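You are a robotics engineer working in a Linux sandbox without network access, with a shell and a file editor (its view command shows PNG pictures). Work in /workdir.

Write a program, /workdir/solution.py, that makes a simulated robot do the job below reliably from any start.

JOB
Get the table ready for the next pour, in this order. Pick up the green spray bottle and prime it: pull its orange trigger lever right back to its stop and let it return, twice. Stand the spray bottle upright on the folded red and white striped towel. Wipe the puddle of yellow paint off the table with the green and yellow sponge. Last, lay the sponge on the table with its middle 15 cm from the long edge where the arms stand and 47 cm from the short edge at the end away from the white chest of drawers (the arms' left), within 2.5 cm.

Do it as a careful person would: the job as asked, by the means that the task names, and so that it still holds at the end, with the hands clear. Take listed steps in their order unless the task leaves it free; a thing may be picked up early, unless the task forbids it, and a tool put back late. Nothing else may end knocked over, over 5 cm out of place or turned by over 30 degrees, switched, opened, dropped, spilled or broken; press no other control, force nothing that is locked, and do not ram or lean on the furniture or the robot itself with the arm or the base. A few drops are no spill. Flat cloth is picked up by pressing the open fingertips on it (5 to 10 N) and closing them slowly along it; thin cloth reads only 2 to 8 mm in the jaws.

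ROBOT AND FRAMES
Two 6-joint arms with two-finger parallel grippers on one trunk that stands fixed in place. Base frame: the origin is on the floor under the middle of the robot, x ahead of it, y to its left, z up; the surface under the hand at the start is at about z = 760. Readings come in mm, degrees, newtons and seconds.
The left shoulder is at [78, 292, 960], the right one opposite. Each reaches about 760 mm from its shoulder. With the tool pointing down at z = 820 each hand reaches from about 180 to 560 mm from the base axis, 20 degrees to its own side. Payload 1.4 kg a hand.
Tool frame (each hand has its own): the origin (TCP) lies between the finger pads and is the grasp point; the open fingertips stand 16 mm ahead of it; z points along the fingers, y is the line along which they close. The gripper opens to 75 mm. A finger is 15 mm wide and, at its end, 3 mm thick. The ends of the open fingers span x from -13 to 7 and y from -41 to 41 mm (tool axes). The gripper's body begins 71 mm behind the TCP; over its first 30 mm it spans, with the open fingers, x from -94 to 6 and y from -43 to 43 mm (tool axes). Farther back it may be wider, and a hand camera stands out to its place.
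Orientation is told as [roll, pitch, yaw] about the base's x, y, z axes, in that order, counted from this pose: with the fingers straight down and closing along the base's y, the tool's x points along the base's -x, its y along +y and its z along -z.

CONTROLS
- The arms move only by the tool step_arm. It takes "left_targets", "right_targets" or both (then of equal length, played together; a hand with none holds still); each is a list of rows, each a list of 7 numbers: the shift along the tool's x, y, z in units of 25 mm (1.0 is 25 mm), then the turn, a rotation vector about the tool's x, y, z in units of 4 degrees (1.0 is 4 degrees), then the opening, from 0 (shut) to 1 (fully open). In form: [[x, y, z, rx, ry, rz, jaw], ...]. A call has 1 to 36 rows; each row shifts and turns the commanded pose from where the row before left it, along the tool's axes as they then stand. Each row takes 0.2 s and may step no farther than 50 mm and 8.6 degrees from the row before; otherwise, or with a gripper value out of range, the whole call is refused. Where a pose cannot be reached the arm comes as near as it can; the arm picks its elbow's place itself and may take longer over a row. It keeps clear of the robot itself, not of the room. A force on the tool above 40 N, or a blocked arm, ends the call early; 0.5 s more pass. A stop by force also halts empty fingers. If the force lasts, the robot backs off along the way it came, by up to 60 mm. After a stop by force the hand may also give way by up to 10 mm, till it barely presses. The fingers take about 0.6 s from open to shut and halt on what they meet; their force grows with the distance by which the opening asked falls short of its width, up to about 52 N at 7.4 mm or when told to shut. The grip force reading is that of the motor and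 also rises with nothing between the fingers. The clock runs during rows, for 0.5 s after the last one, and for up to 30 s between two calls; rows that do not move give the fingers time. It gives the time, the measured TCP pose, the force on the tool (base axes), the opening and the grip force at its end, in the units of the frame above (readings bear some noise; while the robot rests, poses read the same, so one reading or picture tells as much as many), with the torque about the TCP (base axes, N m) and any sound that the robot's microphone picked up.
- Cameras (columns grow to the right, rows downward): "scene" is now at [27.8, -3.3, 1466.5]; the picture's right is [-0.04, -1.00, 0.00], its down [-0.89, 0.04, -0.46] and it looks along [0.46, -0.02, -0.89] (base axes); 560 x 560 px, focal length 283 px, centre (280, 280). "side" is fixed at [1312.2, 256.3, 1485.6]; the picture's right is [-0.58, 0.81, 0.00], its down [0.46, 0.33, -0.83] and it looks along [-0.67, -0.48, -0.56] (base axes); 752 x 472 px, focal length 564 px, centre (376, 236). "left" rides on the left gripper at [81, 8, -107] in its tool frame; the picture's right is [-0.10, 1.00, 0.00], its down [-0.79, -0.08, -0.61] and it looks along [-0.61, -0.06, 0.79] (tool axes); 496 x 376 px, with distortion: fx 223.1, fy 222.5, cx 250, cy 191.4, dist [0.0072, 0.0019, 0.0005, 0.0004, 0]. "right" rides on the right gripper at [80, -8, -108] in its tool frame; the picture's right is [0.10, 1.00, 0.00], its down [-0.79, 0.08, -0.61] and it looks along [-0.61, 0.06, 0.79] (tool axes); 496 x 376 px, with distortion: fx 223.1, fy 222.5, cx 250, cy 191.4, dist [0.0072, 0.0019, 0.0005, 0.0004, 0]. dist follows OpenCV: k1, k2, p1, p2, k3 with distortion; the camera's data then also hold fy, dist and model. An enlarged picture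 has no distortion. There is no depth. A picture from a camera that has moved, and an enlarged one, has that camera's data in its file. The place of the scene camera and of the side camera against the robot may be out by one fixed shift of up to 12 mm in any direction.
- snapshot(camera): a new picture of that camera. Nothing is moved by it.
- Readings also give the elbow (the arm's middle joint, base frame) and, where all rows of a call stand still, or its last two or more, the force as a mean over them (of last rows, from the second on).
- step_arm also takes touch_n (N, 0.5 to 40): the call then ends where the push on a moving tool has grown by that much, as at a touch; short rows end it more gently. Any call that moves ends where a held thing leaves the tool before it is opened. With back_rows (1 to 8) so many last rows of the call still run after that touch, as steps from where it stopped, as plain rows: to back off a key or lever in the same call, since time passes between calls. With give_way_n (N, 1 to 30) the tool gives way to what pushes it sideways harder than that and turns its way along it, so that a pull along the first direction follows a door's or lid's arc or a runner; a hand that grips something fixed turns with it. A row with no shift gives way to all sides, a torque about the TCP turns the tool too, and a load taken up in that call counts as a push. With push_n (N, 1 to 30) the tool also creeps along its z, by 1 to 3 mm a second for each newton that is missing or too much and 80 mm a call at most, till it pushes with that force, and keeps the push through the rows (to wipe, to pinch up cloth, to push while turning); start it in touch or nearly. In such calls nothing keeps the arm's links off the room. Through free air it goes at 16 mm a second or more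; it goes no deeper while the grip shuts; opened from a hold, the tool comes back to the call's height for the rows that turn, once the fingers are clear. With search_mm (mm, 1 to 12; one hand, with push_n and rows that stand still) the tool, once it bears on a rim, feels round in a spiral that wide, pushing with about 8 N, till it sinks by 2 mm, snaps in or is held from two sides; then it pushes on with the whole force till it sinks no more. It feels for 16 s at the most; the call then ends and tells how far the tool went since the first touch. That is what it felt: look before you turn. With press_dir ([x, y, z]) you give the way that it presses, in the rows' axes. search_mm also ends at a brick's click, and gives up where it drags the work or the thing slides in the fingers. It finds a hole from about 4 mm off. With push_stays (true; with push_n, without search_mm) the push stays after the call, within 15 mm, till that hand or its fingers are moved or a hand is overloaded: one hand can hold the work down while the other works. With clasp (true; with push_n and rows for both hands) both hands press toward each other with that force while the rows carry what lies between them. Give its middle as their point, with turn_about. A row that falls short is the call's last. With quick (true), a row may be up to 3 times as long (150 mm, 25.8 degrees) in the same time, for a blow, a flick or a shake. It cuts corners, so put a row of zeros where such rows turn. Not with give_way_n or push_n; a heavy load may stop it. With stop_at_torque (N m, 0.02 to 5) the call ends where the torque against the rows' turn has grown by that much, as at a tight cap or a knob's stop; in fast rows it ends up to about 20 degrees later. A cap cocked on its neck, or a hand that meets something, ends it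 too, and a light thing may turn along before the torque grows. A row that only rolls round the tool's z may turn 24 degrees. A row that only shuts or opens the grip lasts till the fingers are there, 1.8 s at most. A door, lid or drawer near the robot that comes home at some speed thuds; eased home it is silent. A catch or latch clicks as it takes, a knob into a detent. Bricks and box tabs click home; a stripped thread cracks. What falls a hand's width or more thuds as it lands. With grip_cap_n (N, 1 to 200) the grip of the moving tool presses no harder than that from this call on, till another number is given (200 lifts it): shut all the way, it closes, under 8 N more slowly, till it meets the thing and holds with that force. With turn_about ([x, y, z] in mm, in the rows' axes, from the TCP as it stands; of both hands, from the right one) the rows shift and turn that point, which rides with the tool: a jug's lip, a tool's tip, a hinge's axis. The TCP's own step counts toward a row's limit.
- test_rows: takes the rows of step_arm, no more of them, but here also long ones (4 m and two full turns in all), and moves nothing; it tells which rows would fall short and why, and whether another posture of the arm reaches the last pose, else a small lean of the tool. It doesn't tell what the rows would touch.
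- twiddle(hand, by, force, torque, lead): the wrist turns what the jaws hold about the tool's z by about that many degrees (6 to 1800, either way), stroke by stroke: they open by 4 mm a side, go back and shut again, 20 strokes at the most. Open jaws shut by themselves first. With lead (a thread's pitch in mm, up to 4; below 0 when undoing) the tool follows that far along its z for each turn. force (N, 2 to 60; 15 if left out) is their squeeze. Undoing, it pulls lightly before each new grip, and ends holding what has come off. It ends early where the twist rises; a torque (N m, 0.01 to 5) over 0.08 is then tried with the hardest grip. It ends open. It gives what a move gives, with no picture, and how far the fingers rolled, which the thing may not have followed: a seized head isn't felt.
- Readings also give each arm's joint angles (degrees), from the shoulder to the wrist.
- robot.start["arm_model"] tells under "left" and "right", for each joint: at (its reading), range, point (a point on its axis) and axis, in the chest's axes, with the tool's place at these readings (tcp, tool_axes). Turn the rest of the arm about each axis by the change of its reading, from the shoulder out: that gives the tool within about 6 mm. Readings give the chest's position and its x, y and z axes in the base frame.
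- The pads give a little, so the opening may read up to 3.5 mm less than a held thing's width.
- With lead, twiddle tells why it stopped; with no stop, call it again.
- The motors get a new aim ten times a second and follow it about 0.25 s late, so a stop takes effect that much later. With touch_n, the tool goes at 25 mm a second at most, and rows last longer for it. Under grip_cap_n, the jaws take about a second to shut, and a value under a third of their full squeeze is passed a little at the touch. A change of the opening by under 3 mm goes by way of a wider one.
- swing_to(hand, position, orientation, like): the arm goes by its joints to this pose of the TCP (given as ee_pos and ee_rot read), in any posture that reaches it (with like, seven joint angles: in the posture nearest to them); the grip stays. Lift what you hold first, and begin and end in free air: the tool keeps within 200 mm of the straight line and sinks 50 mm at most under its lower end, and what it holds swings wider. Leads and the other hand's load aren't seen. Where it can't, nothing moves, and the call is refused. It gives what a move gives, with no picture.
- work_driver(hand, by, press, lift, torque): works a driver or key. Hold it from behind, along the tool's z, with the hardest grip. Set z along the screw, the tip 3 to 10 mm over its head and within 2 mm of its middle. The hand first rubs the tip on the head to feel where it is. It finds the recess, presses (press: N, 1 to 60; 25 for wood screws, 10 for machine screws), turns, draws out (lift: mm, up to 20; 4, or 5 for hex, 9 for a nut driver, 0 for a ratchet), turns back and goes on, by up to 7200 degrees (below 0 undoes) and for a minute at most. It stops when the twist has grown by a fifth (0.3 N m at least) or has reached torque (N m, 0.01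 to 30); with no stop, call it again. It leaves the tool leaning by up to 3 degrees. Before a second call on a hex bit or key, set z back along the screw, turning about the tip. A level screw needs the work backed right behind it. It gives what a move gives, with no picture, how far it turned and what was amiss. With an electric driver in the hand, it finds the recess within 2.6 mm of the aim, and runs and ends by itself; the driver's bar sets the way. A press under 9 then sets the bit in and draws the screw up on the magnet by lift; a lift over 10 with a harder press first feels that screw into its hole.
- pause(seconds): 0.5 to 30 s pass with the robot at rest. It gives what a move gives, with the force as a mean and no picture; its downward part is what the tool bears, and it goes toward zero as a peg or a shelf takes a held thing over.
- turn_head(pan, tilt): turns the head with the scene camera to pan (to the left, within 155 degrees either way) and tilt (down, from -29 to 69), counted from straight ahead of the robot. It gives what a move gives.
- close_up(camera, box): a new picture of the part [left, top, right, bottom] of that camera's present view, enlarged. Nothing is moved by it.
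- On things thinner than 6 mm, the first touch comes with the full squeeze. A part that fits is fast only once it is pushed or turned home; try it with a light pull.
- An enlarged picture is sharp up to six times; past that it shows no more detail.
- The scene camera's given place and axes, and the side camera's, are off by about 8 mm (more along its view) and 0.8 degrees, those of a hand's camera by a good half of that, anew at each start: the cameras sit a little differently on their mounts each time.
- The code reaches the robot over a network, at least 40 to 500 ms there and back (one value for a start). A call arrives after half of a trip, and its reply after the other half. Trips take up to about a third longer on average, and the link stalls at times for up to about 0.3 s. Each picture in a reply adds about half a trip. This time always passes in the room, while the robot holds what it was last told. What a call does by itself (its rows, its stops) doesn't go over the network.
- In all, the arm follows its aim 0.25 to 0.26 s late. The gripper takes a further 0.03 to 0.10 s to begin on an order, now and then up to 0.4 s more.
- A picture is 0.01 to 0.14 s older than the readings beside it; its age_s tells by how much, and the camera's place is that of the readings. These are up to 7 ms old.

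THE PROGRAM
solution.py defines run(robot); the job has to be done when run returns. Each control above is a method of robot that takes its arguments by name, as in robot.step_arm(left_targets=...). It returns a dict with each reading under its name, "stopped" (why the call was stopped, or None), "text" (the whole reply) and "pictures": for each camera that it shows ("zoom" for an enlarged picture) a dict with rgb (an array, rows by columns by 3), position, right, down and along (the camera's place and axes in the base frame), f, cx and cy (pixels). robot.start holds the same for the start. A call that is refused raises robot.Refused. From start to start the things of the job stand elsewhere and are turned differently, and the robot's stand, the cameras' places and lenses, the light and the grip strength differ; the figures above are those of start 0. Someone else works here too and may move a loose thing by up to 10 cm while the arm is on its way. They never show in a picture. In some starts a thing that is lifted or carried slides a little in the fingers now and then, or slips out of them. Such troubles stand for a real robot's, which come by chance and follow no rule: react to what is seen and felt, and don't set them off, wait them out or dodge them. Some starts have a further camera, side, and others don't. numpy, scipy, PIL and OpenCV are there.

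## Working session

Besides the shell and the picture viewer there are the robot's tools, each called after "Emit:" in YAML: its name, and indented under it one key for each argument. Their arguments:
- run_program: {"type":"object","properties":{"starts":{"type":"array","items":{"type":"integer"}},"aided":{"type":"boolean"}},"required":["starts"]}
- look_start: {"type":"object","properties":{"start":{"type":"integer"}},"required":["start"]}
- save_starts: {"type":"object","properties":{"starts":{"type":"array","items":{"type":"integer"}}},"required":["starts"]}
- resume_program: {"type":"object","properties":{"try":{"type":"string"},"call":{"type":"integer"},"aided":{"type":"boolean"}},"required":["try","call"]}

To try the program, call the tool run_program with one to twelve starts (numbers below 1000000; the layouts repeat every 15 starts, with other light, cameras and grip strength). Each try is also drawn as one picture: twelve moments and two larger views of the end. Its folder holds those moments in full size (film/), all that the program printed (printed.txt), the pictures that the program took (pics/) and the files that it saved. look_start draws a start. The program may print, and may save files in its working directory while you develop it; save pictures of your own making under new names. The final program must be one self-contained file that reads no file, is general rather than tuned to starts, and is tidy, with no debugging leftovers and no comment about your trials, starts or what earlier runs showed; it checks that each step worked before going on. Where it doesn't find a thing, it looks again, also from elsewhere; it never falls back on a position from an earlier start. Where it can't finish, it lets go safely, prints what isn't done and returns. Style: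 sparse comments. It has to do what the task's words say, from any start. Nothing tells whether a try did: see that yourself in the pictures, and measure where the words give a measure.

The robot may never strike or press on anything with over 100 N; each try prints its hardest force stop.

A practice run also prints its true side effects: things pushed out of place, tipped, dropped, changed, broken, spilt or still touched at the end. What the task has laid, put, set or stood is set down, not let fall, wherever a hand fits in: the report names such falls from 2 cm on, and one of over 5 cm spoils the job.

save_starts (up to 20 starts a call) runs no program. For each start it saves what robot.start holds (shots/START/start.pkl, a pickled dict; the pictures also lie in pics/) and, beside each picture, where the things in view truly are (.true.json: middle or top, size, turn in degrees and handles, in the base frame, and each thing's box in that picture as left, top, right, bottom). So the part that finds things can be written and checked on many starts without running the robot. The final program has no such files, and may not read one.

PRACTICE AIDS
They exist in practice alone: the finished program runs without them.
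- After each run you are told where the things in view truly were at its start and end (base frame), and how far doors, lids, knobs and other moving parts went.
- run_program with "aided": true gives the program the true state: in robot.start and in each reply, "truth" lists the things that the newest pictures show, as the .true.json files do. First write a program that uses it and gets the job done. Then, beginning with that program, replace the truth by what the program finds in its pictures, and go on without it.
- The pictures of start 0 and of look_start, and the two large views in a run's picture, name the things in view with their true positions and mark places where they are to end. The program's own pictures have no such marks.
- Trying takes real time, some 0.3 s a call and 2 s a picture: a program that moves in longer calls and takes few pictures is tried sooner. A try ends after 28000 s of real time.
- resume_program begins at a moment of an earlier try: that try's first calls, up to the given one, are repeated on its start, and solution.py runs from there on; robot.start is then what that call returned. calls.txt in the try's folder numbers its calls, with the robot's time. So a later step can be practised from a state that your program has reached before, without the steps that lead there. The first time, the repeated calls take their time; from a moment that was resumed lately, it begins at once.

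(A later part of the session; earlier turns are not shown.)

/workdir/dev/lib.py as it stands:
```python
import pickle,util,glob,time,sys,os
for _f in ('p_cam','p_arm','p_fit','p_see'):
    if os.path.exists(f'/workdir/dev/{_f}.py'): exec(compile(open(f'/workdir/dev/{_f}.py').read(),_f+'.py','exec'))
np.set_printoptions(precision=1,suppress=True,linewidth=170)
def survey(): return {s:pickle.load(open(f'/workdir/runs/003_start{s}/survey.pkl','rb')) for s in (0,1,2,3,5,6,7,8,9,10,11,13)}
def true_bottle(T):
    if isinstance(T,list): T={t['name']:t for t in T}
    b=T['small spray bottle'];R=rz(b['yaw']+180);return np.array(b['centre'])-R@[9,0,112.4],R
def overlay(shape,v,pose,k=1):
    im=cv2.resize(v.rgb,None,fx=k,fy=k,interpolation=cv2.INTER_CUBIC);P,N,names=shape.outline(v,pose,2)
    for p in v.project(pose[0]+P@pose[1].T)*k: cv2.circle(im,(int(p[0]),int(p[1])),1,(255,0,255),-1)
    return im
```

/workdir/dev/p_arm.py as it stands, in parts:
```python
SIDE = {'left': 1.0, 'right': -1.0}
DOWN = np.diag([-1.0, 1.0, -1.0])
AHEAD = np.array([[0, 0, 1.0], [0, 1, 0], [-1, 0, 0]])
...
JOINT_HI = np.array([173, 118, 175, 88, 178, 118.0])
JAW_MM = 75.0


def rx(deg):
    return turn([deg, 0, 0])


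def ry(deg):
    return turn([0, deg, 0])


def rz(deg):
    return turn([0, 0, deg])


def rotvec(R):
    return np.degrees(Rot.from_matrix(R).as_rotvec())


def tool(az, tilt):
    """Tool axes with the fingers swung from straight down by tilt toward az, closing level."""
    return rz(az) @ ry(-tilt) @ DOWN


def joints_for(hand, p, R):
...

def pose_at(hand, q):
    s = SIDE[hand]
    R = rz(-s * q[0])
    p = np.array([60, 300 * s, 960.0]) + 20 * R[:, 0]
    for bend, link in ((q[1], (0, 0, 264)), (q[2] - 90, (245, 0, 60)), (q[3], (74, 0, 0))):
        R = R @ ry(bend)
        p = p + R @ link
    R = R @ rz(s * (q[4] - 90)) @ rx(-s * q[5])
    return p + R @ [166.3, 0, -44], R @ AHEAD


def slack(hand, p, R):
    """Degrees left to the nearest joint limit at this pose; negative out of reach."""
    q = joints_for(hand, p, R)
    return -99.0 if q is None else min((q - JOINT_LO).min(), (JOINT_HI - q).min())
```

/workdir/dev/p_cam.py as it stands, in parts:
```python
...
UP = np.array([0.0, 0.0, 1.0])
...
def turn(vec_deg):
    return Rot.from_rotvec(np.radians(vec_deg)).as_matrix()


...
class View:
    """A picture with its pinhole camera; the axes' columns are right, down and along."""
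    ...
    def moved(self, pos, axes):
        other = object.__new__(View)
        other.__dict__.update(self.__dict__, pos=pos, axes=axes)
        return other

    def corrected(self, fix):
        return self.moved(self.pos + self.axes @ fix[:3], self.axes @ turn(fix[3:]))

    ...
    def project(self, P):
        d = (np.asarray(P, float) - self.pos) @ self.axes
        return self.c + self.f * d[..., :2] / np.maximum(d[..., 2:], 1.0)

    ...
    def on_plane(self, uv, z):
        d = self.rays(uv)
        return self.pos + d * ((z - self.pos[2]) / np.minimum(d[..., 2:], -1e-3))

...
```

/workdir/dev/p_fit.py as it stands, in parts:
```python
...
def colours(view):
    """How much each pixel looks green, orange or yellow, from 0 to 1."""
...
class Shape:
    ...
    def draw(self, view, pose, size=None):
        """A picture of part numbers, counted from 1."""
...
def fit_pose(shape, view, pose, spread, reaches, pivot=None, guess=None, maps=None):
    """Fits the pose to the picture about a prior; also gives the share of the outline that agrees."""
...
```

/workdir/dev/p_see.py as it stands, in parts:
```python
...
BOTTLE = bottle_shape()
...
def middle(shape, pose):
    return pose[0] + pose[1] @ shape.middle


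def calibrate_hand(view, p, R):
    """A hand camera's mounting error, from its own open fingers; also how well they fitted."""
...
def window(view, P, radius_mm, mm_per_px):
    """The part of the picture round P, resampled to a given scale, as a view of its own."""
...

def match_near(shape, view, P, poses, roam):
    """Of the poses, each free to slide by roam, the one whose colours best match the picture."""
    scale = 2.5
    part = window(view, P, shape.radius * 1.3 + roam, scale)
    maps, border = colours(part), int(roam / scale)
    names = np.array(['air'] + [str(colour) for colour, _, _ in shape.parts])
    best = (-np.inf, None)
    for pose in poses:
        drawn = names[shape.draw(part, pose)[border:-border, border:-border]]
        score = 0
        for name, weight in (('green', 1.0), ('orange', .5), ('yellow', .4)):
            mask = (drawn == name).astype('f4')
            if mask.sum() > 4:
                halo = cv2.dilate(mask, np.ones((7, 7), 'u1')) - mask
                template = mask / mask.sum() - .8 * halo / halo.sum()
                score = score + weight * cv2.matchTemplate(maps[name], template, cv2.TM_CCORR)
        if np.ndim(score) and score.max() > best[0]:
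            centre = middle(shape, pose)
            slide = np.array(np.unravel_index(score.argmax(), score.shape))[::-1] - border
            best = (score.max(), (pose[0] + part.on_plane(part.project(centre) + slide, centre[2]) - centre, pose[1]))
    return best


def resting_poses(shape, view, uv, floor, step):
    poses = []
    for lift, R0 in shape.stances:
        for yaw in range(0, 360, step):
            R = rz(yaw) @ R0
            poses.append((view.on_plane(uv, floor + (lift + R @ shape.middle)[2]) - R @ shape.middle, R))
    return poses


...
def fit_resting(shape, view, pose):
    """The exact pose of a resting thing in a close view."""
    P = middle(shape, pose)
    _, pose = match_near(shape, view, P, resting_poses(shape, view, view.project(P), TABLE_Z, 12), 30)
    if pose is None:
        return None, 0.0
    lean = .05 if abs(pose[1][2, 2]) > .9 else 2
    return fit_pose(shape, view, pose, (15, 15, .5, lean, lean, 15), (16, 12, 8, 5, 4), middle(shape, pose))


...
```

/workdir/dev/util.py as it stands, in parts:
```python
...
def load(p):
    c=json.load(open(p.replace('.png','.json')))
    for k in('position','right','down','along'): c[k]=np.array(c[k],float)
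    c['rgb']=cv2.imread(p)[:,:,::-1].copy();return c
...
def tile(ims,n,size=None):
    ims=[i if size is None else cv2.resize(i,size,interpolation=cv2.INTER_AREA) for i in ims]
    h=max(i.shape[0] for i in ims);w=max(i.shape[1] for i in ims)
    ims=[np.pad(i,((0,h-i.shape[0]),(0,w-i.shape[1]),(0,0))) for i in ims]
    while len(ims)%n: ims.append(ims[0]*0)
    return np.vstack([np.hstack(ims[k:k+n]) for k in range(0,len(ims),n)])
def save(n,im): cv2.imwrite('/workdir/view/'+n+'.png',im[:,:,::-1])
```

```bash
cd /workdir/dev; cat > t20.py <<'EOF'
from lib import *
np.set_printoptions(precision=2)
def jac(h,q):
    p,R=pose_at(h,q);J=[]
    for d in np.eye(6)*.01:
        p1,R1=pose_at(h,q+d);J.append(np.r_[(p1-p)/1000,np.radians(rotvec(R1@R.T))]/np.radians(.01))
    return np.array(J).T
for s in (5,3):
    L=pickle.load(open(f'../runs/005_start{s}/log.pkl','rb'));X=[];Y=[];prev=None
    for e in L:
        h=e['hand'];qa=joints_for(h,*e['aim']);q=joints_for(h,e['p'],e['R']);tau=jac(h,q).T@np.r_[e['F'],e['M']]
        X.append(np.radians(q-qa));Y.append(tau)
        if s==5 or e['tag'] in('lift','grip'): print(e['tag'][:4],'dq',q-prev if prev is not None else '', 'lag',qa-q)
        if 'truth' in e: print('   ',e['p'],e['F'],[ (t['centre'],{k:v for k,v in t.items() if k in('tilt','yaw')}) for t in e['truth'] if t['name']=='small spray bottle'])
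        prev=q
    X=np.array(X);Y=np.array(Y);print('K',(X*Y).sum(0)/(X*X).sum(0))
EOF
python3 t20.py
```

```text
swin dq  lag [-0.02  0.01  0.77 -0.68 -0.04  0.05]
free dq [ 1.03  1.95  1.46 -3.74  2.73  1.22] lag [-0.02  0.52  0.3  -0.85 -0.05  0.17]
free dq [-0.41  0.49  0.67 -0.46 -0.15  0.43] lag [-0.15  0.62 -0.01 -0.09  0.13  0.28]
free dq [-2.61 -2.71 -2.36  5.02 -2.12 -2.22] lag [-0.25 -0.21 -0.45  0.3  -0.38 -0.26]
free dq [-1.02 -0.   -0.15  0.09  0.54  0.54] lag [-0.01 -0.46 -0.29 -0.06  0.38  0.21]
free dq [-4.97 -5.23  0.47 -2.2  -0.18  0.4 ] lag [-0.18 -0.16  0.15 -0.64 -0.22  0.33]
free dq [ 2.26 -0.74 -0.14  1.22  0.9   0.74] lag [-0.32 -0.53 -0.09  0.19 -0.47  0.25]
free dq [ 4.08  0.93  0.92 -0.19 -5.32 -2.99] lag [ 0.07  0.37  0.4  -0.07 -0.12 -0.13]
free dq [ 0.06 -0.03 -0.08  0.11  0.07 -0.49] lag [-0.07 -0.55  0.38 -0.08 -0.16 -0.15]
free dq [ 3.3   7.45  0.87 -2.6   5.59  0.71] lag [ 0.03  0.57  0.07 -0.36  0.09  0.19]
free dq [ 0.51 -0.1   0.47  0.11 -1.08 -0.03] lag [ 0.39 -0.41  0.52 -0.48 -0.07 -0.1 ]
free dq [-2.17 -0.81 -4.03 -0.57 -0.54  0.1 ] lag [ 0.07 -0.39 -0.27 -0.76  0.12  0.22]
free dq [ 0.21  0.07 -1.62 -0.03  1.14 -0.06] lag [ 0.09  0.31 -0.3  -0.47  0.21 -0.01]
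free dq [-3.    0.61  4.78  4.77 -2.84 -2.77] lag [0.26 0.37 0.28 0.51 0.19 0.01]
free dq [ 0.14 -0.05  0.57  0.43 -1.24 -0.95] lag [ 0.01 -0.02  0.49  0.27 -0.2  -0.23]
paus dq [-0.05  0.03 -0.02  0.08 -0.12 -0.09] lag [ 0.06 -0.05  0.51  0.19 -0.08 -0.14]
swin dq [ -9.73   8.73  11.01 -46.13   0.57   3.07] lag [ 0.06  0.48  0.6  -0.38  0.45  0.18]
free dq [ 2.56  1.95 -0.36 -0.    1.62  1.4 ] lag [ 0.16  0.58 -0.96 -0.38  0.16  0.18]
free dq [ 0.92  0.35 -0.68 -0.15  1.07 -1.65] lag [ 0.12  0.48 -0.38 -0.49  0.15 -0.42]
free dq [-3.54 -1.13 -2.07  0.38 -3.9   2.59] lag [-0.29 -0.58 -0.57  0.39 -0.3   0.43]
free dq [-0.12  0.08  0.07  0.43 -0.79 -0.69] lag [-0.29  0.    0.59  0.34 -0.38 -0.4 ]
free dq [ 5.23 -0.36  1.24 -0.27  1.46  0.72] lag [ 0.29 -0.74  0.34 -0.34  0.41  0.36]
free dq [ 0.17  0.02 -0.16  0.18 -0.59  0.76] lag [ 0.14 -0.74 -0.21 -0.05 -0.04  0.27]
free dq [-0.54 -4.42 -4.58  1.07  8.65 -5.4 ] lag [-0.04 -0.58 -0.24 -0.17  0.57 -0.56]
free dq [-1.25 -0.02 -0.71 -0.23  0.14 -0.05] lag [-0.05  0.02 -0.38 -0.45  0.08  0.03]
free dq [-4.29  4.43  6.73 -3.6  -7.75 -0.22] lag [-0.29  0.41  0.6  -0.73 -0.42 -0.14]
free dq [-0.03 -0.07 -0.02  0.3  -0.03  0.01] lag [-0.25 -0.64 -0.48  0.43 -0.45 -0.2 ]
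free dq [ 2.34 -0.66 -0.1   2.65  1.21 -0.4 ] lag [ 0.16 -0.96  0.56  0.13  0.21 -0.38]
free dq [ 0.77 -0.81 -0.11 -0.43 -0.13  0.98] lag [ 0.22 -0.74 -0.38 -0.34 -0.05  0.27]
free dq [-5.56  1.31 -4.59 -0.87  2.05  1.  ] lag [-0.11  0.28 -0.46  0.15  0.14  0.4 ]
free dq [-0.58  0.16  0.07  0.45  1.8   0.49] lag [-0.16  0.35  0.16  0.36  0.31  0.12]
paus dq [-0.02 -0.    0.05 -0.04 -0.02  0.01] lag [-0.14  0.35  0.12  0.41  0.33  0.12]
swin dq [ 0.85  2.04  1.35 66.62 -7.44  0.15] lag [ 0.26  0.21  0.17 -0.19 -0.11  0.35]
free dq [-1.27 -0.08  0.07  0.01  0.04  0.51] lag [-0.24 -0.09 -0.12  0.13 -0.23  0.36]
free dq [-1.59  0.29 -0.17 -0.81  0.55  1.55] lag [-0.32  0.45 -0.52 -0.23 -0.15  0.14]
free dq [ 4.51  0.22 -2.03  8.97  1.71 -4.58] lag [ 0.1   0.26 -0.5   0.25  0.23 -0.54]
free dq [-0.37 -0.01 -1.5   0.13 -0.08  0.43] lag [-0.31  0.36 -0.56  0.29 -0.14  0.25]
free dq [  1.78  -7.91   3.55 -12.9    0.8    2.84] lag [ 0.1  -0.43  0.37 -0.44  0.21  0.11]
free dq [ 0.55 -1.05  1.89  1.26 -0.47  0.15] lag [ 0.1  -0.45  0.31  0.32 -0.39  0.34]
free dq [-4.9   8.43 -5.17  8.49 -5.25 -0.89] lag [-0.46  0.25 -0.27  0.26 -0.31 -0.54]
free dq [ 0.24 -0.01 -0.31 -0.03 -0.25 -1.03] lag [-0.2  -0.39 -0.2  -0.27 -0.19 -0.68]
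free dq [ 0.05 -0.04  2.19 -4.55  1.81  3.61] lag [-0.04 -0.25  0.65 -0.59  0.16  0.03]
free dq [-0.23  0.05 -0.07 -0.64 -0.89  0.25] lag [-0.13 -0.43  0.05 -0.48 -0.21  0.29]
free dq [-1.83 -1.42  2.2   0.9   0.42 -8.4 ] lag [-0.09 -0.49  0.59  0.19  0.31 -0.14]
free dq [ 0.26 -0.01 -0.48  0.71 -0.18 -1.1 ] lag [ 0.06 -0.21 -0.34  0.24 -0.21 -0.16]
free dq [ 3.2   1.17  0.22 -6.2   6.76  5.15] lag [ 0.16  0.06  0.38 -0.35  0.36  0.07]
free dq [-1.24  0.17  0.12 -0.18 -0.08  0.06] lag [-0.14  0.51 -0.09  0.15  0.1  -0.05]
paus dq [-0.02  0.07 -0.03  0.06 -0.   -0.02] lag [-0.13  0.44 -0.06  0.09  0.11 -0.03]
grip dq [ 31.3   21.42 -13.46 -42.99 -14.55  -5.34] lag [ 0.31  0.37 -0.1  -0.45  0.52  0.47]
    [435.2  51.6 973.4] [-1.9  -2.3  -0.07] [([432.0, 45.0, 873.0], {'yaw': 52.0, 'tilt': 1})]
lift dq [ 0.01 -0.   -0.7   1.51  0.06 -0.01] lag [ 0.3  -0.16 -1.04  0.21  0.45  0.48]
    [434.   50.4 974. ] [-4.01 -3.45 -4.72] [([430.0, 43.0, 873.0], {'yaw': 52.0, 'tilt': 1})]
lift dq [ 0.01  0.   -1.46  3.28  0.12  0.02] lag [ 0.29 -0.6  -1.31 -0.89  0.33  0.46]
    [431.   47.5 975. ] [-3.7  -3.61 -5.62] [([425.0, 38.0, 874.0], {'yaw': 52.0, 'tilt': 3})]
lift dq [ 0.05 -0.02 -1.4   3.23  0.17  0.02] lag [ 0.24 -0.94 -1.74 -1.93  0.17  0.44]
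    [427.5  44.5 976.1] [-3.81 -3.49 -6.58] [([419.0, 32.0, 875.0], {'yaw': 52.0, 'tilt': 5})]
lift dq [ 0.01  0.11 -1.65  3.77  0.05  0.03] lag [ 0.23 -1.33 -2.02 -3.5   0.12  0.41]
    [423.2  40.8 976.7] [-4.99 -4.53 -7.69] [([411.0, 26.0, 876.0], {'yaw': 52.0, 'tilt': 7})]
lift dq [ 0.   -0.06 -2.12  2.17  0.12 -0.06] lag [ 0.23 -1.47 -1.92 -3.45 -0.    0.48]
    [424.4  41.3 986.3] [-2.97 -3.54 -7.75] [([413.0, 26.0, 886.0], {'yaw': 52.0, 'tilt': 7})]
lift dq [-0.01  0.04 -2.39  2.55  0.02 -0.03] lag [ 0.24 -1.63 -1.65 -3.76 -0.02  0.51]
    [425.   41.6 996. ] [-4.81 -4.46 -8.47] [([413.0, 27.0, 895.0], {'yaw': 52.0, 'tilt': 7})]
lift dq [ 0.17 -0.04 -1.73  1.95  0.17  0.02] lag [ 0.07 -1.62 -2.16 -3.45 -0.19  0.49]
    [ 424.2   42.2 1003.3] [-3.55 -3.41 -8.23] [([412.0, 27.0, 903.0], {'yaw': 52.0, 'tilt': 7})]
lift dq [ 0.01  0.08 -2.56  2.26  0.09  0.04] lag [ 0.06 -1.64 -1.95 -3.42 -0.28  0.45]
    [ 425.4   43.1 1014.6] [-3.51 -3.89 -8.75] [([413.0, 28.0, 914.0], {'yaw': 52.0, 'tilt': 7})]
lift dq [-0.01 -0.03 -2.68  2.51 -0.03  0.02] lag [ 0.06 -1.45 -1.75 -3.6  -0.25  0.43]
    [ 425.7   43.4 1027.1] [-4.03 -4.08 -8.14] [([414.0, 29.0, 926.0], {'yaw': 52.0, 'tilt': 7})]
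lift dq [-0.08  0.06 -2.43  2.39 -0.13 -0.12] lag [ 0.14 -1.26 -1.94 -3.63 -0.12  0.55]
    [ 425.7   42.9 1037.4] [-4.36 -4.32 -8.77] [([414.0, 29.0, 937.0], {'yaw': 52.0, 'tilt': 7})]
load dq [ 0.7  -0.11  0.42 -0.33 -0.8   0.53] lag [-0.07 -2.64 -1.   -4.24 -1.05  0.17]
load dq [ 0.18 -0.14  0.02  0.1  -2.09 -0.69] lag [ 0.2  -2.72 -1.89 -3.72 -0.73 -0.17]
load dq [-0.65 -0.99 -0.37  0.46  4.65 -0.87] lag [-0.01 -2.73 -1.96 -3.97 -0.08 -0.25]
load dq [-0.45 -0.11 -1.69  2.25 -0.43 -0.5 ] lag [-0.19 -2.29 -2.72 -3.12 -0.35 -0.48]
load dq [ 2.1   0.71 -2.07 -0.33  0.64  0.91] lag [-0.01 -0.69 -1.81 -4.53 -0.37  0.26]
load dq [-0.24  0.76 -0.26 -0.1   0.04 -0.15] lag [-0.05 -0.96 -2.45 -3.99 -0.22 -0.26]
load dq [-4.26 -0.01  1.3   0.25 -1.09  2.5 ] lag [-0.02 -1.81 -1.03 -3.93 -0.74  0.38]
load dq [ 0.15  0.03 -0.02  0.56  1.49 -0.02] lag [-0.03 -1.58 -1.8  -3.82 -0.45  0.09]
load dq [ 1.2   0.02  0.06 -2.72 -1.68 -1.58] lag [ 0.23 -1.73 -0.29 -5.17 -0.57 -0.17]
load dq [ 1.53 -0.07  1.33 -0.14 -0.13  0.9 ] lag [ 0.14 -1.66 -1.29 -4.08 -0.74  0.37]
load dq [-0.91 -0.44  0.33 -0.07 -2.04 -0.25] lag [-0.46 -2.52 -1.72 -3.78 -1.47 -0.3 ]
load dq [-2.04  0.07  0.02 -0.19 -1.4  -0.72] lag [-0.09 -1.2  -1.81 -4.23 -0.99  0.04]
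load dq [ 2.17 -0.3  -0.34  0.12  1.9   1.84] lag [ 0.22 -2.76 -2.5  -3.86 -0.21  0.53]
load dq [ 1.16 -0.11 -0.21 -0.76  0.78  0.09] lag [ 0.2  -2.63 -1.82 -4.43 -0.36  0.41]
    [ 425.    52.3 1056.3] [ 3.52  2.02 -5.15] [([415.0, 44.0, 951.0], {'yaw': 51.0, 'tilt': 4})]
end dq [0. 0. 0. 0. 0. 0.] lag [ 0.2  -2.63 -1.82 -4.43 -0.36  0.41]
K [30.48 81.9  98.65 15.48  7.39  5.37]
grip dq [ 33.43  20.12 -13.13 -38.81  19.03  21.02] lag [-0.23  0.43 -0.13 -0.36  0.28 -0.86]
    [458.8  -3.5 973.8] [-3.88 -2.85 -0.52] [([454.0, -9.0, 873.0], {'yaw': 14.0, 'tilt': 1})]
lift dq [-0.05 -0.02 -0.76  1.8  -0.11 -0.05] lag [-0.19 -0.05 -1.06  0.03  0.39 -0.81]
    [457.1  -5.3 974.4] [-3.35 -2.2  -3.42] [([451.0, -12.0, 873.0], {'yaw': 14.0, 'tilt': 2})]
lift dq [ 0.03  0.04 -1.3   3.05  0.12  0.04] lag [-0.22 -0.51 -1.53 -0.84  0.27 -0.85]
    [453.9  -8.3 975.2] [-4.06 -3.52 -4.75] [([445.0, -18.0, 874.0], {'yaw': 14.0, 'tilt': 3})]
lift dq [-0.07 -0.03 -1.39  3.49 -0.3  -0.12] lag [-0.15 -0.81 -2.   -2.13  0.57 -0.73]
    [449.7 -12.  976.1] [-4.35 -3.24 -7.23] [([438.0, -24.0, 875.0], {'yaw': 14.0, 'tilt': 6})]
lift dq [ 0.06  0.03 -1.76  3.13  0.08  0.1 ] lag [-0.2  -1.09 -2.21 -3.04  0.49 -0.84]
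    [447.1 -14.  980.3] [-4.09 -3.43 -8.11] [([433.0, -27.0, 880.0], {'yaw': 14.0, 'tilt': 7})]
lift dq [-0.05 -0.01 -2.11  2.03 -0.2  -0.13] lag [-0.16 -1.26 -2.16 -2.84  0.69 -0.71]
    [448.2 -12.9 989.6] [-4.29 -3.72 -7.87] [([435.0, -26.0, 889.0], {'yaw': 14.0, 'tilt': 7})]
lift dq [-0.09 -0.03 -2.11  2.4  -0.21 -0.1 ] lag [-0.07 -1.31 -2.21 -2.99  0.9  -0.61]
    [448.3 -13.1 998.3] [-4.07 -3.57 -8.96] [([434.0, -26.0, 898.0], {'yaw': 14.0, 'tilt': 7})]
lift dq [ 0.02  0.04 -2.44  2.19  0.05  0.  ] lag [-0.08 -1.35 -2.05 -2.91  0.85 -0.61]
    [ 449.4  -12.1 1009.3] [-4.21 -3.53 -8.69] [([435.0, -25.0, 909.0], {'yaw': 14.0, 'tilt': 7})]
lift dq [-0.01 -0.01 -2.31  2.18 -0.07 -0.06] lag [-0.08 -1.24 -2.13 -2.79  0.91 -0.55]
    [ 449.8  -11.6 1019.8] [-3.87 -3.81 -7.76] [([436.0, -25.0, 919.0], {'yaw': 14.0, 'tilt': 7})]
lift dq [-0.04  0.03 -2.58  2.54 -0.03 -0.03] lag [-0.04 -1.08 -2.07 -3.    0.94 -0.52]
    [ 449.9  -11.9 1031. ] [-4.65 -3.53 -7.81] [([436.0, -25.0, 930.0], {'yaw': 14.0, 'tilt': 7})]
lift dq [-0.01  0.15 -2.49  2.12  0.04 -0.02] lag [-0.03 -0.94 -2.25 -2.75  0.9  -0.51]
    [ 450.5  -11.6 1041.6] [-4.95 -3.81 -8.48] [([437.0, -24.0, 941.0], {'yaw': 14.0, 'tilt': 7})]
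    [ 451.1   -1.1 1058.5] [ 4.01  3.75 -4.01] [([442.0, -10.0, 953.0], {'yaw': 15.0, 'tilt': 3})]
K [37.35 80.27 95.25 17.9   8.1   6.24]
```

```bash
cd /workdir/dev; python3 - <<'EOF'
import re
s=open('p_arm.py').read()
old=s[s.index('def pose_at'):s.index('def slack')]
new='''def skeleton(hand, q):
    """The places of the shoulder, elbow, two wrist joints and TCP, and the tool's axes."""
    s = SIDE[hand]
    R = rz(-s * q[0])
    points = [np.array([60, 300 * s, 960.0]) + 20 * R[:, 0]]
    for bend, link in ((q[1], (0, 0, 264)), (q[2] - 90, (245, 0, 60)), (q[3], (74, 0, 0))):
        R = R @ ry(bend)
        points.append(points[-1] + R @ link)
    R = R @ rz(s * (q[4] - 90)) @ rx(-s * q[5])
    return points + [points[-1] + R @ [166.3, 0, -44]], R @ AHEAD


def pose_at(hand, q):
    points, R = skeleton(hand, q)
    return points[-1], R


'''
s=s.replace(old,new)
s=s.replace('''def rx(deg):
    return turn([deg, 0, 0])


def ry(deg):
    return turn([0, deg, 0])


def rz(deg):
    return turn([0, 0, deg])
''','''def cos_sin(deg):
    return math.cos(math.radians(deg)), math.sin(math.radians(deg))


def rx(deg):
    c, s = cos_sin(deg)
    return np.array([[1, 0, 0], [0, c, -s], [0, s, c]])


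def ry(deg):
    c, s = cos_sin(deg)
    return np.array([[c, 0, s], [0, 1, 0], [-s, 0, c]])


def rz(deg):
    c, s = cos_sin(deg)
    return np.array([[c, -s, 0], [s, c, 0], [0, 0, 1]])
''')
s=s.replace("JAW_MM = 75.0\n","""STIFFNESS = np.array([40, 80, 80, 13, 8, 6.0])  # N m per radian
FRICTION = np.array([.2, .42, .42, .35, .28, .28])  # degrees by which a joint trails
# balls (x, y, z, radius) that cover the hand behind its fingertips, in tool axes
HAND_BALLS = np.array([(81, 0, -107, 26), (35, 0, -110, 20), (-44, 30, -90, 48), (-44, -30, -90, 48),
                       (-44, 0, -140, 45), (-35, 48, -45, 24), (-35, -48, -45, 24)], float)
""")
s=s.rstrip()+'''


def arm_balls(hand, q):
    (_, elbow, wrist, neck, p), R = skeleton(hand, q)
    links = [np.r_[elbow + k * (wrist - elbow), 48] for k in (0, .25, .5, .75, 1)] + [np.r_[neck, 48]]
    return np.vstack([links, np.c_[p + HAND_BALLS[:, :3] @ R.T, HAND_BALLS[:, 3]]])


def give(hand, q, force, point):
    """Degrees by which the soft joints yield to a force on a point of the tool."""
    def work(angles):
        p, R = pose_at(hand, angles)
        return (p + R @ point) @ force / 1000

    torque = np.array([work(q + d) - work(q - d) for d in np.eye(6) * .01]) / np.radians(.02)
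    return np.degrees(torque / STIFFNESS)


def compose(a, b):
    return a[0] + a[1] @ b[0], a[1] @ b[1]


def inverse(a):
    return -a[0] @ a[1], a[1].T


def backed(pose, mm):
    return pose[0] - mm * pose[1][:, 2], pose[1]


def raised(pose, mm):
    return pose[0] + mm * UP, pose[1]


def apart(a, b):
    """Distance in mm and angle in degrees between two poses."""
    return np.linalg.norm(a[0] - b[0]), np.linalg.norm(rotvec(a[1].T @ b[1]))


def eased(count):
    t = np.arange(1, count + 1) / count
    return t * t * (3 - 2 * t)


class Trouble(Exception):
    """A step did not work as meant."""


class Arm:
    """One arm. Its aim leads the wanted joint angles by what load and friction take away."""

    def __init__(self, robot, hand):
        self.robot, self.hand = robot, hand
        self.jaw, self.load, self.load_at = 1.0, np.zeros(3), np.zeros(3)
        self.read(robot.start)
        self.rest_here()

    def read(self, reply):
        h = self.hand
        self.pose = (np.array(reply[h + '_ee_pos'], float),
                     Rot.from_euler('xyz', reply[h + '_ee_rot'], degrees=True).as_matrix() @ DOWN)
        self.q = np.delete(np.array(reply[h + '_joint angles'], float), 2)
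        self.opening = reply[h + '_opening']
        self.force = np.array(reply.get(h + '_mean force', reply[h + '_ft_force']), float)

    def rest_here(self):
        self.want, self.lean, self.trim = self.q.copy(), np.zeros(6), np.zeros(6)
        self.aim = self.want - give(self.hand, self.want, self.load, self.load_at)

    def joints(self, pose):
        if slack(self.hand, *pose) < -2:
            raise Trouble(f'the {self.hand} hand cannot reach {pose[0].round()}')
        return joints_for(self.hand, *pose)

    def play(self, path, load=None, jaw=None, **options):
        """Follows a list of joint angles, while the expected load goes over to a new one."""
        before, after = self.load, self.load if load is None else np.array(load, float)
        self.jaw = self.jaw if jaw is None else jaw
        p, R = pose_at(self.hand, self.aim)
        rows = []
        for q, share in zip(path, eased(len(path))):
            self.load = before + share * (after - before)
            self.lean = np.clip(self.lean + 4 * (q - self.want), -FRICTION, FRICTION)
            aim = q + self.lean + self.trim - give(self.hand, q, self.load, self.load_at)
            distance, angle = apart((p, R), pose_at(self.hand, aim))
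            for k in np.linspace(0, 1, int(max(distance / 42, angle / 7.5)) + 2)[1:]:
                p1, R1 = pose_at(self.hand, self.aim + k * (aim - self.aim))
                rows.append([*((p1 - p) @ R / 25).tolist(), *(rotvec(R.T @ R1) / 4).tolist(), float(self.jaw)])
                p, R = p1, R1
            self.want, self.aim = q, aim
        for first in range(0, len(rows), 36):
            reply = self.robot.step_arm(**{self.hand + '_targets': rows[first:first + 36]}, **options)
            self.read(reply)
            if reply['stopped']:
                if self.opening < 4:
                    self.load = np.zeros(3)
                self.rest_here()
                raise Trouble(f"the {self.hand} arm was stopped: {reply['stopped']}")

    def line(self, pose, step):
        p, R = pose_at(self.hand, self.want)
        w = rotvec(R.T @ pose[1])
        count = int(1.5 * max(np.linalg.norm(pose[0] - p), 5 * np.linalg.norm(w)) / step) + 2
        return [self.joints((p + k * (pose[0] - p), R @ turn(k * w))) for k in eased(count)]

    def move(self, pose, step=25.0, load=None):
        self.play(self.line(pose, step), load)

    def sweep(self, q, step=7.0):
        self.trim = np.zeros(6)
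        self.play([self.want + k * (q - self.want) for k in eased(int(1.5 * abs(q - self.want).max() / step) + 2)])

    def settle(self, within=2.0, tries=4):
        """Leads the aim on until the joints have come to the wanted pose."""
        for _ in range(tries):
            distance, angle = apart(self.pose, pose_at(self.hand, self.want))
            print('   settle', self.hand, round(distance, 1), round(angle, 1)) #D
            if distance < within and angle < 1.2:
                return
            error = np.clip(self.want - joints_for(self.hand, *self.pose), -3, 3)
            error[abs(error) < .06] = 0
            self.trim += np.where(error * self.lean > 0, .9, .4) * error
            self.lean = np.where(error == 0, self.lean, np.sign(error) * FRICTION)
            self.play([self.want] * 2)

    def grip(self, jaw, rows=4, **options):
        self.play([self.want] * rows, jaw=jaw, **options)
'''
open('p_arm.py','w').write(s)
c=open('p_cam.py').read()
if 'import math' not in c: open('p_cam.py','w').write('import math\n\n'+c)

s=open('p_see.py').read()
old=s[s.index('def match_near'):s.index('def resting_poses')]
new='''def best_slide(shape, view, maps, pose, roam):
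    """How well the thing's colours can be laid on the picture, and by what shift in pixels."""
    wide = view.moved(view.pos, view.axes)
    wide.c, wide.size = view.c + roam, view.size + 2 * roam
    drawn, score = shape.draw(wide, pose), np.zeros((2 * roam + 1,) * 2)
    for name, weight in (('green', 1.0), ('orange', .5), ('yellow', .4)):
        mask = np.array([0] + [colour == name for colour, _, _ in shape.parts], 'f4')[drawn]
        if mask.sum() > 4:
            halo = cv2.dilate(mask, np.ones((7, 7), 'u1')) - mask
            score += weight * cv2.matchTemplate(mask / mask.sum() - .8 * halo / (halo.sum() + 1), maps[name], cv2.TM_CCORR)
    return score.max(), roam - np.array(np.unravel_index(score.argmax(), score.shape))[::-1]


def match_near(shape, view, P, poses, roam):
    """Of the poses, each free to slide on the table by roam, the one that best matches the picture."""
    part = window(view, P, shape.radius * 1.3 + roam / 2, 2.5)
    maps = colours(part)
    (score, slide), pose = max(((best_slide(shape, part, maps, pose, int(roam / 2.5)), pose) for pose in poses),
                               key=lambda match: match[0][0])
    centre = middle(shape, pose)
    return score, (pose[0] + part.on_plane(part.project(centre) + slide, centre[2]) - centre, pose[1])


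def follow(shape, view, pose, pivot, mm, deg):
    """The pose of a thing that is expected within about so many mm and degrees; also how well it fits."""
    maps, depth = colours(view), view.depth(pivot)
    roam = int(2.5 * mm * view.f[0] / depth) + 4
    slide = best_slide(shape, view, maps, pose, roam)[1] * depth / view.f
    fits = [fit_pose(shape, view, pose, (mm, mm, mm, deg, deg, deg), (14, 10, 7, 5, 4, 3), pivot, guess, maps)
            for guess in (None, np.r_[view.axes[:, :2] @ slide, 0, 0, 0])]
    return max(fits, key=lambda fit: fit[1])


'''
s=s.replace(old,new)
s=s.replace('''    if pose is None:
        return None, 0.0
    lean''','''    lean''')
open('p_see.py','w').write(s)
EOF
cat t16.py; cat t17.py; cat t19.py
cat > t21.py <<'EOF'
from lib import *
d=pickle.load(open('../runs/004_start5/exp.pkl','rb'));st=pickle.load(open('../shots/5/start.pkl','rb'))
fix={}
for s in range(20):
  st=pickle.load(open(f'../shots/{s}/start.pkl','rb'));o=[]
  for h in SIDE:
    p=np.array(st[h+'_ee_pos']);R=Rot.from_euler('xyz',st[h+'_ee_rot'],degrees=True).as_matrix()@DOWN
    f,sh=calibrate_hand(View(st['pictures'][h]),p,R);o+=[f[:3],round(sh,2)]
    if s==5: fix[h]=f
    q=np.delete(st[h+'_joint angles'],2);assert abs(q-joints_for(h,p,R)).max()<.3
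  print(s,*o)
ims=[]
for k in 'r110 r65 r0 rg rl l110 l50'.split():
    h='right' if k[0]=='r' else 'left';v=View(d[k]['pic']).corrected(fix[h]);pose=true_bottle(d[k]['truth']);p,R,op=d[k]['arms'][h]
    if op>70: print('  cal',calibrate_hand(View(d[k]['pic']),p,R))
    t=time.time();f,sh=follow(BOTTLE,v,pose,pose[0]+pose[1]@[0,0,180],12,4);g=compose(inverse((p,R)),compose(f,(np.array([3,0,206.]),np.eye(3))))
    print(k,round(sh,2),g[0],rotvec(f[1]@pose[1].T),round(time.time()-t,2));ims.append(overlay(BOTTLE,v,f))
util.save('a',util.tile(ims,4))
EOF
python3 t21.py
```

```text
from bundle import *
def pad(z,a,b,r):
    t=np.radians(np.arange(0,360,22.5)+11.25);c,s=np.cos(t),np.sin(t)
    return np.c_[np.sign(c)*(a-r)+r*c*1.02,np.sign(s)*(b-r)+r*s*1.02,np.full(16,z)]
def make(x):
    a,b,r,h,g,z0=x
    return Shape([('green',np.vstack([pad(h,a,b,r),pad(g,a,b,r)])),('yellow',np.vstack([pad(g,a,b,r),pad(z0,a,b,r)]))])
S=survey();CAL=pickle.load(open('cal.pkl','rb'))
obs=[]
for s,d in S.items():
    t=d['truth']['sponge'];c=np.array(t['corners']);R=rz(azimuth(c[1]-c[0]));obs.append((View(d['sponge']).corrected(CAL[s][0]),(np.r_[t['centre'][:2],760.],R),[2,2,.2,.05,.05,2]))
piv=[o[1][0] for o in obs]
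x,X=bundle(make,[45,30,7,32,25,1],[2,2,4,.3,4,3],obs,[colours(o[0]) for o in obs],piv,(14,8,6),(6,6,5,4,4,3))
print(x);print(X.T);sh=make(x)
util.save('a',util.tile([overlay(sh,o[0],nudged(o[1],a,pv),1)[150:410,130:430] for o,a,pv in list(zip(obs,X,piv))[::3]],4))
from lib import *
S=survey();CAL=pickle.load(open('cal.pkl','rb'))
for s,d in S.items():
    v=View(d['scene']).corrected(CAL[s][0]);T=d['truth'];t0=time.time()
    c=candidates(BOTTLE,v);tb=true_bottle(T);out=[s,len(c)]
    out+=[np.r_[(c[0][0]-tb[0])[:2],rotvec(c[0][1]@tb[1].T)[2]]]
    p,sh=fit_resting(BOTTLE,View(d['bottle']).corrected(CAL[s][0]),c[0]);out+=[np.r_[(p[0]-tb[0])[:2],rotvec(p[1]@tb[1].T)[2]],round(sh,2)]
    c=candidates(SPONGE,v);out+=['|',len(c),(c[0][0]-T['sponge']['centre'])]
    p,sh=fit_resting(SPONGE,View(d['sponge']).corrected(CAL[s][0]),c[0]);out+=[p[0]-T['sponge']['centre'],round(sh,2)]
    t,w=find_towel(v);t2,w2=find_towel(View(d['towel']).corrected(CAL[s][0]));out+=['|',(t-T['folded tea towel']['centre'])[:2],round(w,2),(t2-T['folded tea towel']['centre'])[:2],round(w2,2)]
    m=paint_marks(v,np.array([500,0]),500,[(SPONGE,p)]);out+=['|',[(len(a),a.mean(0)[:2].astype(int).tolist()) for a in m[:3]],round(time.time()-t0,1)]
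    print(*out)
from lib import *
np.set_printoptions(precision=2)
E=pickle.load(open('../runs/004_start5/exp.pkl','rb'))
for k,dp,dw in(('rl',[-11.5,-12.7,-38.9],[-4.8,5.1,-.1]),('sp',[-12.8,-11.4,-51],[-6.6,7.2,-.1])):
    p,R,_=E[k]['arms']['right'];q=joints_for('right',p,R);qa=joints_for('right',p-dp,turn(dw).T@R)
    J=np.array([pose_at('right',q+d)[0]-pose_at('right',q)[0] for d in np.eye(6)*.01]).T/np.radians(.01)/1000
    tau=J.T@[0,0,-5.5];print(q,q-qa,tau,tau/np.radians(q-qa))
0 [-6.1  5.   4.8] 0.96 [3.3 4.7 4.3] 1.0
1 [-1.   4.4 -6.2] 1.0 [-2.2 -0.9 -6. ] 0.89
2 [-1.5  6.5 -1.4] 1.0 [-4.2 -0.   6.9] 0.91
3 [-6.6  3.4 -1.5] 0.98 [0.6 0.5 4. ] 1.0
4 [-0.7 -7.  -2.7] 0.98 [ 2.   0.4 -5.4] 0.96
5 [-7.5 -1.8  1. ] 0.98 [ 1.8 -0.3  0.5] 0.98
6 [-2.8  0.4  2.1] 1.0 [-0.9 -7.4  7.7] 0.96
7 [-3.   0.8 -0.6] 1.0 [ 0.2 -0.2 -0.4] 0.96
8 [-3.1  5.2 -3. ] 1.0 [-0.5  2.2 -5.6] 0.98
9 [5.5 0.5 6.7] 0.96 [-1.3  3.6 -0.3] 0.98
10 [-6.   3.3 -3.3] 1.0 [4.6 0.  2.2] 0.96
11 [-2.7 -1.4  2.9] 1.0 [-5.2  7.   8.1] 1.0
12 [-0.1  1.1 -2.1] 1.0 [-0.9 -6.7  1.9] 0.94
13 [-0.3 -2.7  1.7] 0.98 [ 0.3  1.8 -4.7] 1.0
14 [-4.7  1.5  7. ] 0.96 [-2.8  2.2  3.2] 0.96
15 [ 1.1  0.8 -2.7] 0.93 [ 2.9 -7.9 -5.4] 0.98
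16 [-0.2  0.4  2.3] 1.0 [-1.7 -3.4 -3.2] 0.96
17 [-4.7  3.4  4.6] 1.0 [ 2.3 -7.5 -2.8] 0.96
18 [ 4.  -2.2  0.5] 0.72 [ 2.4 -2.4  4.1] 1.0
19 [ 3.2 -0.1  2.2] 0.96 [-1.  -2.   7.1] 0.98
  cal (array([-0.1,  0.2,  1.4,  0. ,  0. ,  0. ]), 1.0)
r110 0.74 [ 18.    4.9 124.2] [ 3.8 -3.1  0.1] 0.12
  cal (array([1.7, 0.2, 1.6, 0. , 0. , 0. ]), 0.9347826086956522)
r65 0.74 [-8.6  3.3 61.5] [ 1.8 -1.1  0.1] 0.11
  cal (array([1.7, 0.1, 1.8, 0. , 0. , 0. ]), 0.7608695652173914)
r0 0.85 [-5.4  3.8 -3.8] [ 2.2 -1.6  0.8] 0.12
rg 0.81 [-2.2 -0.4 -4.9] [ 2.9 -0.8  0.3] 0.12
rl 0.81 [-2.4 -0.2 -4.6] [-2.   4.3 -0. ] 0.12
  cal (array([-7.2, -1.7,  1.6,  0. ,  0. ,  0. ]), 0.48936170212765956)
l110 0.87 [-48.3   3.6 107.2] [-0.9  0.4  0.3] 0.12
  cal (array([-7.5, -1.7,  1.7,  0. ,  0. ,  0. ]), 0.7446808510638298)
l50 0.82 [-44.9   7.1  49.7] [-1.2  0.6 -1.1] 0.12
```

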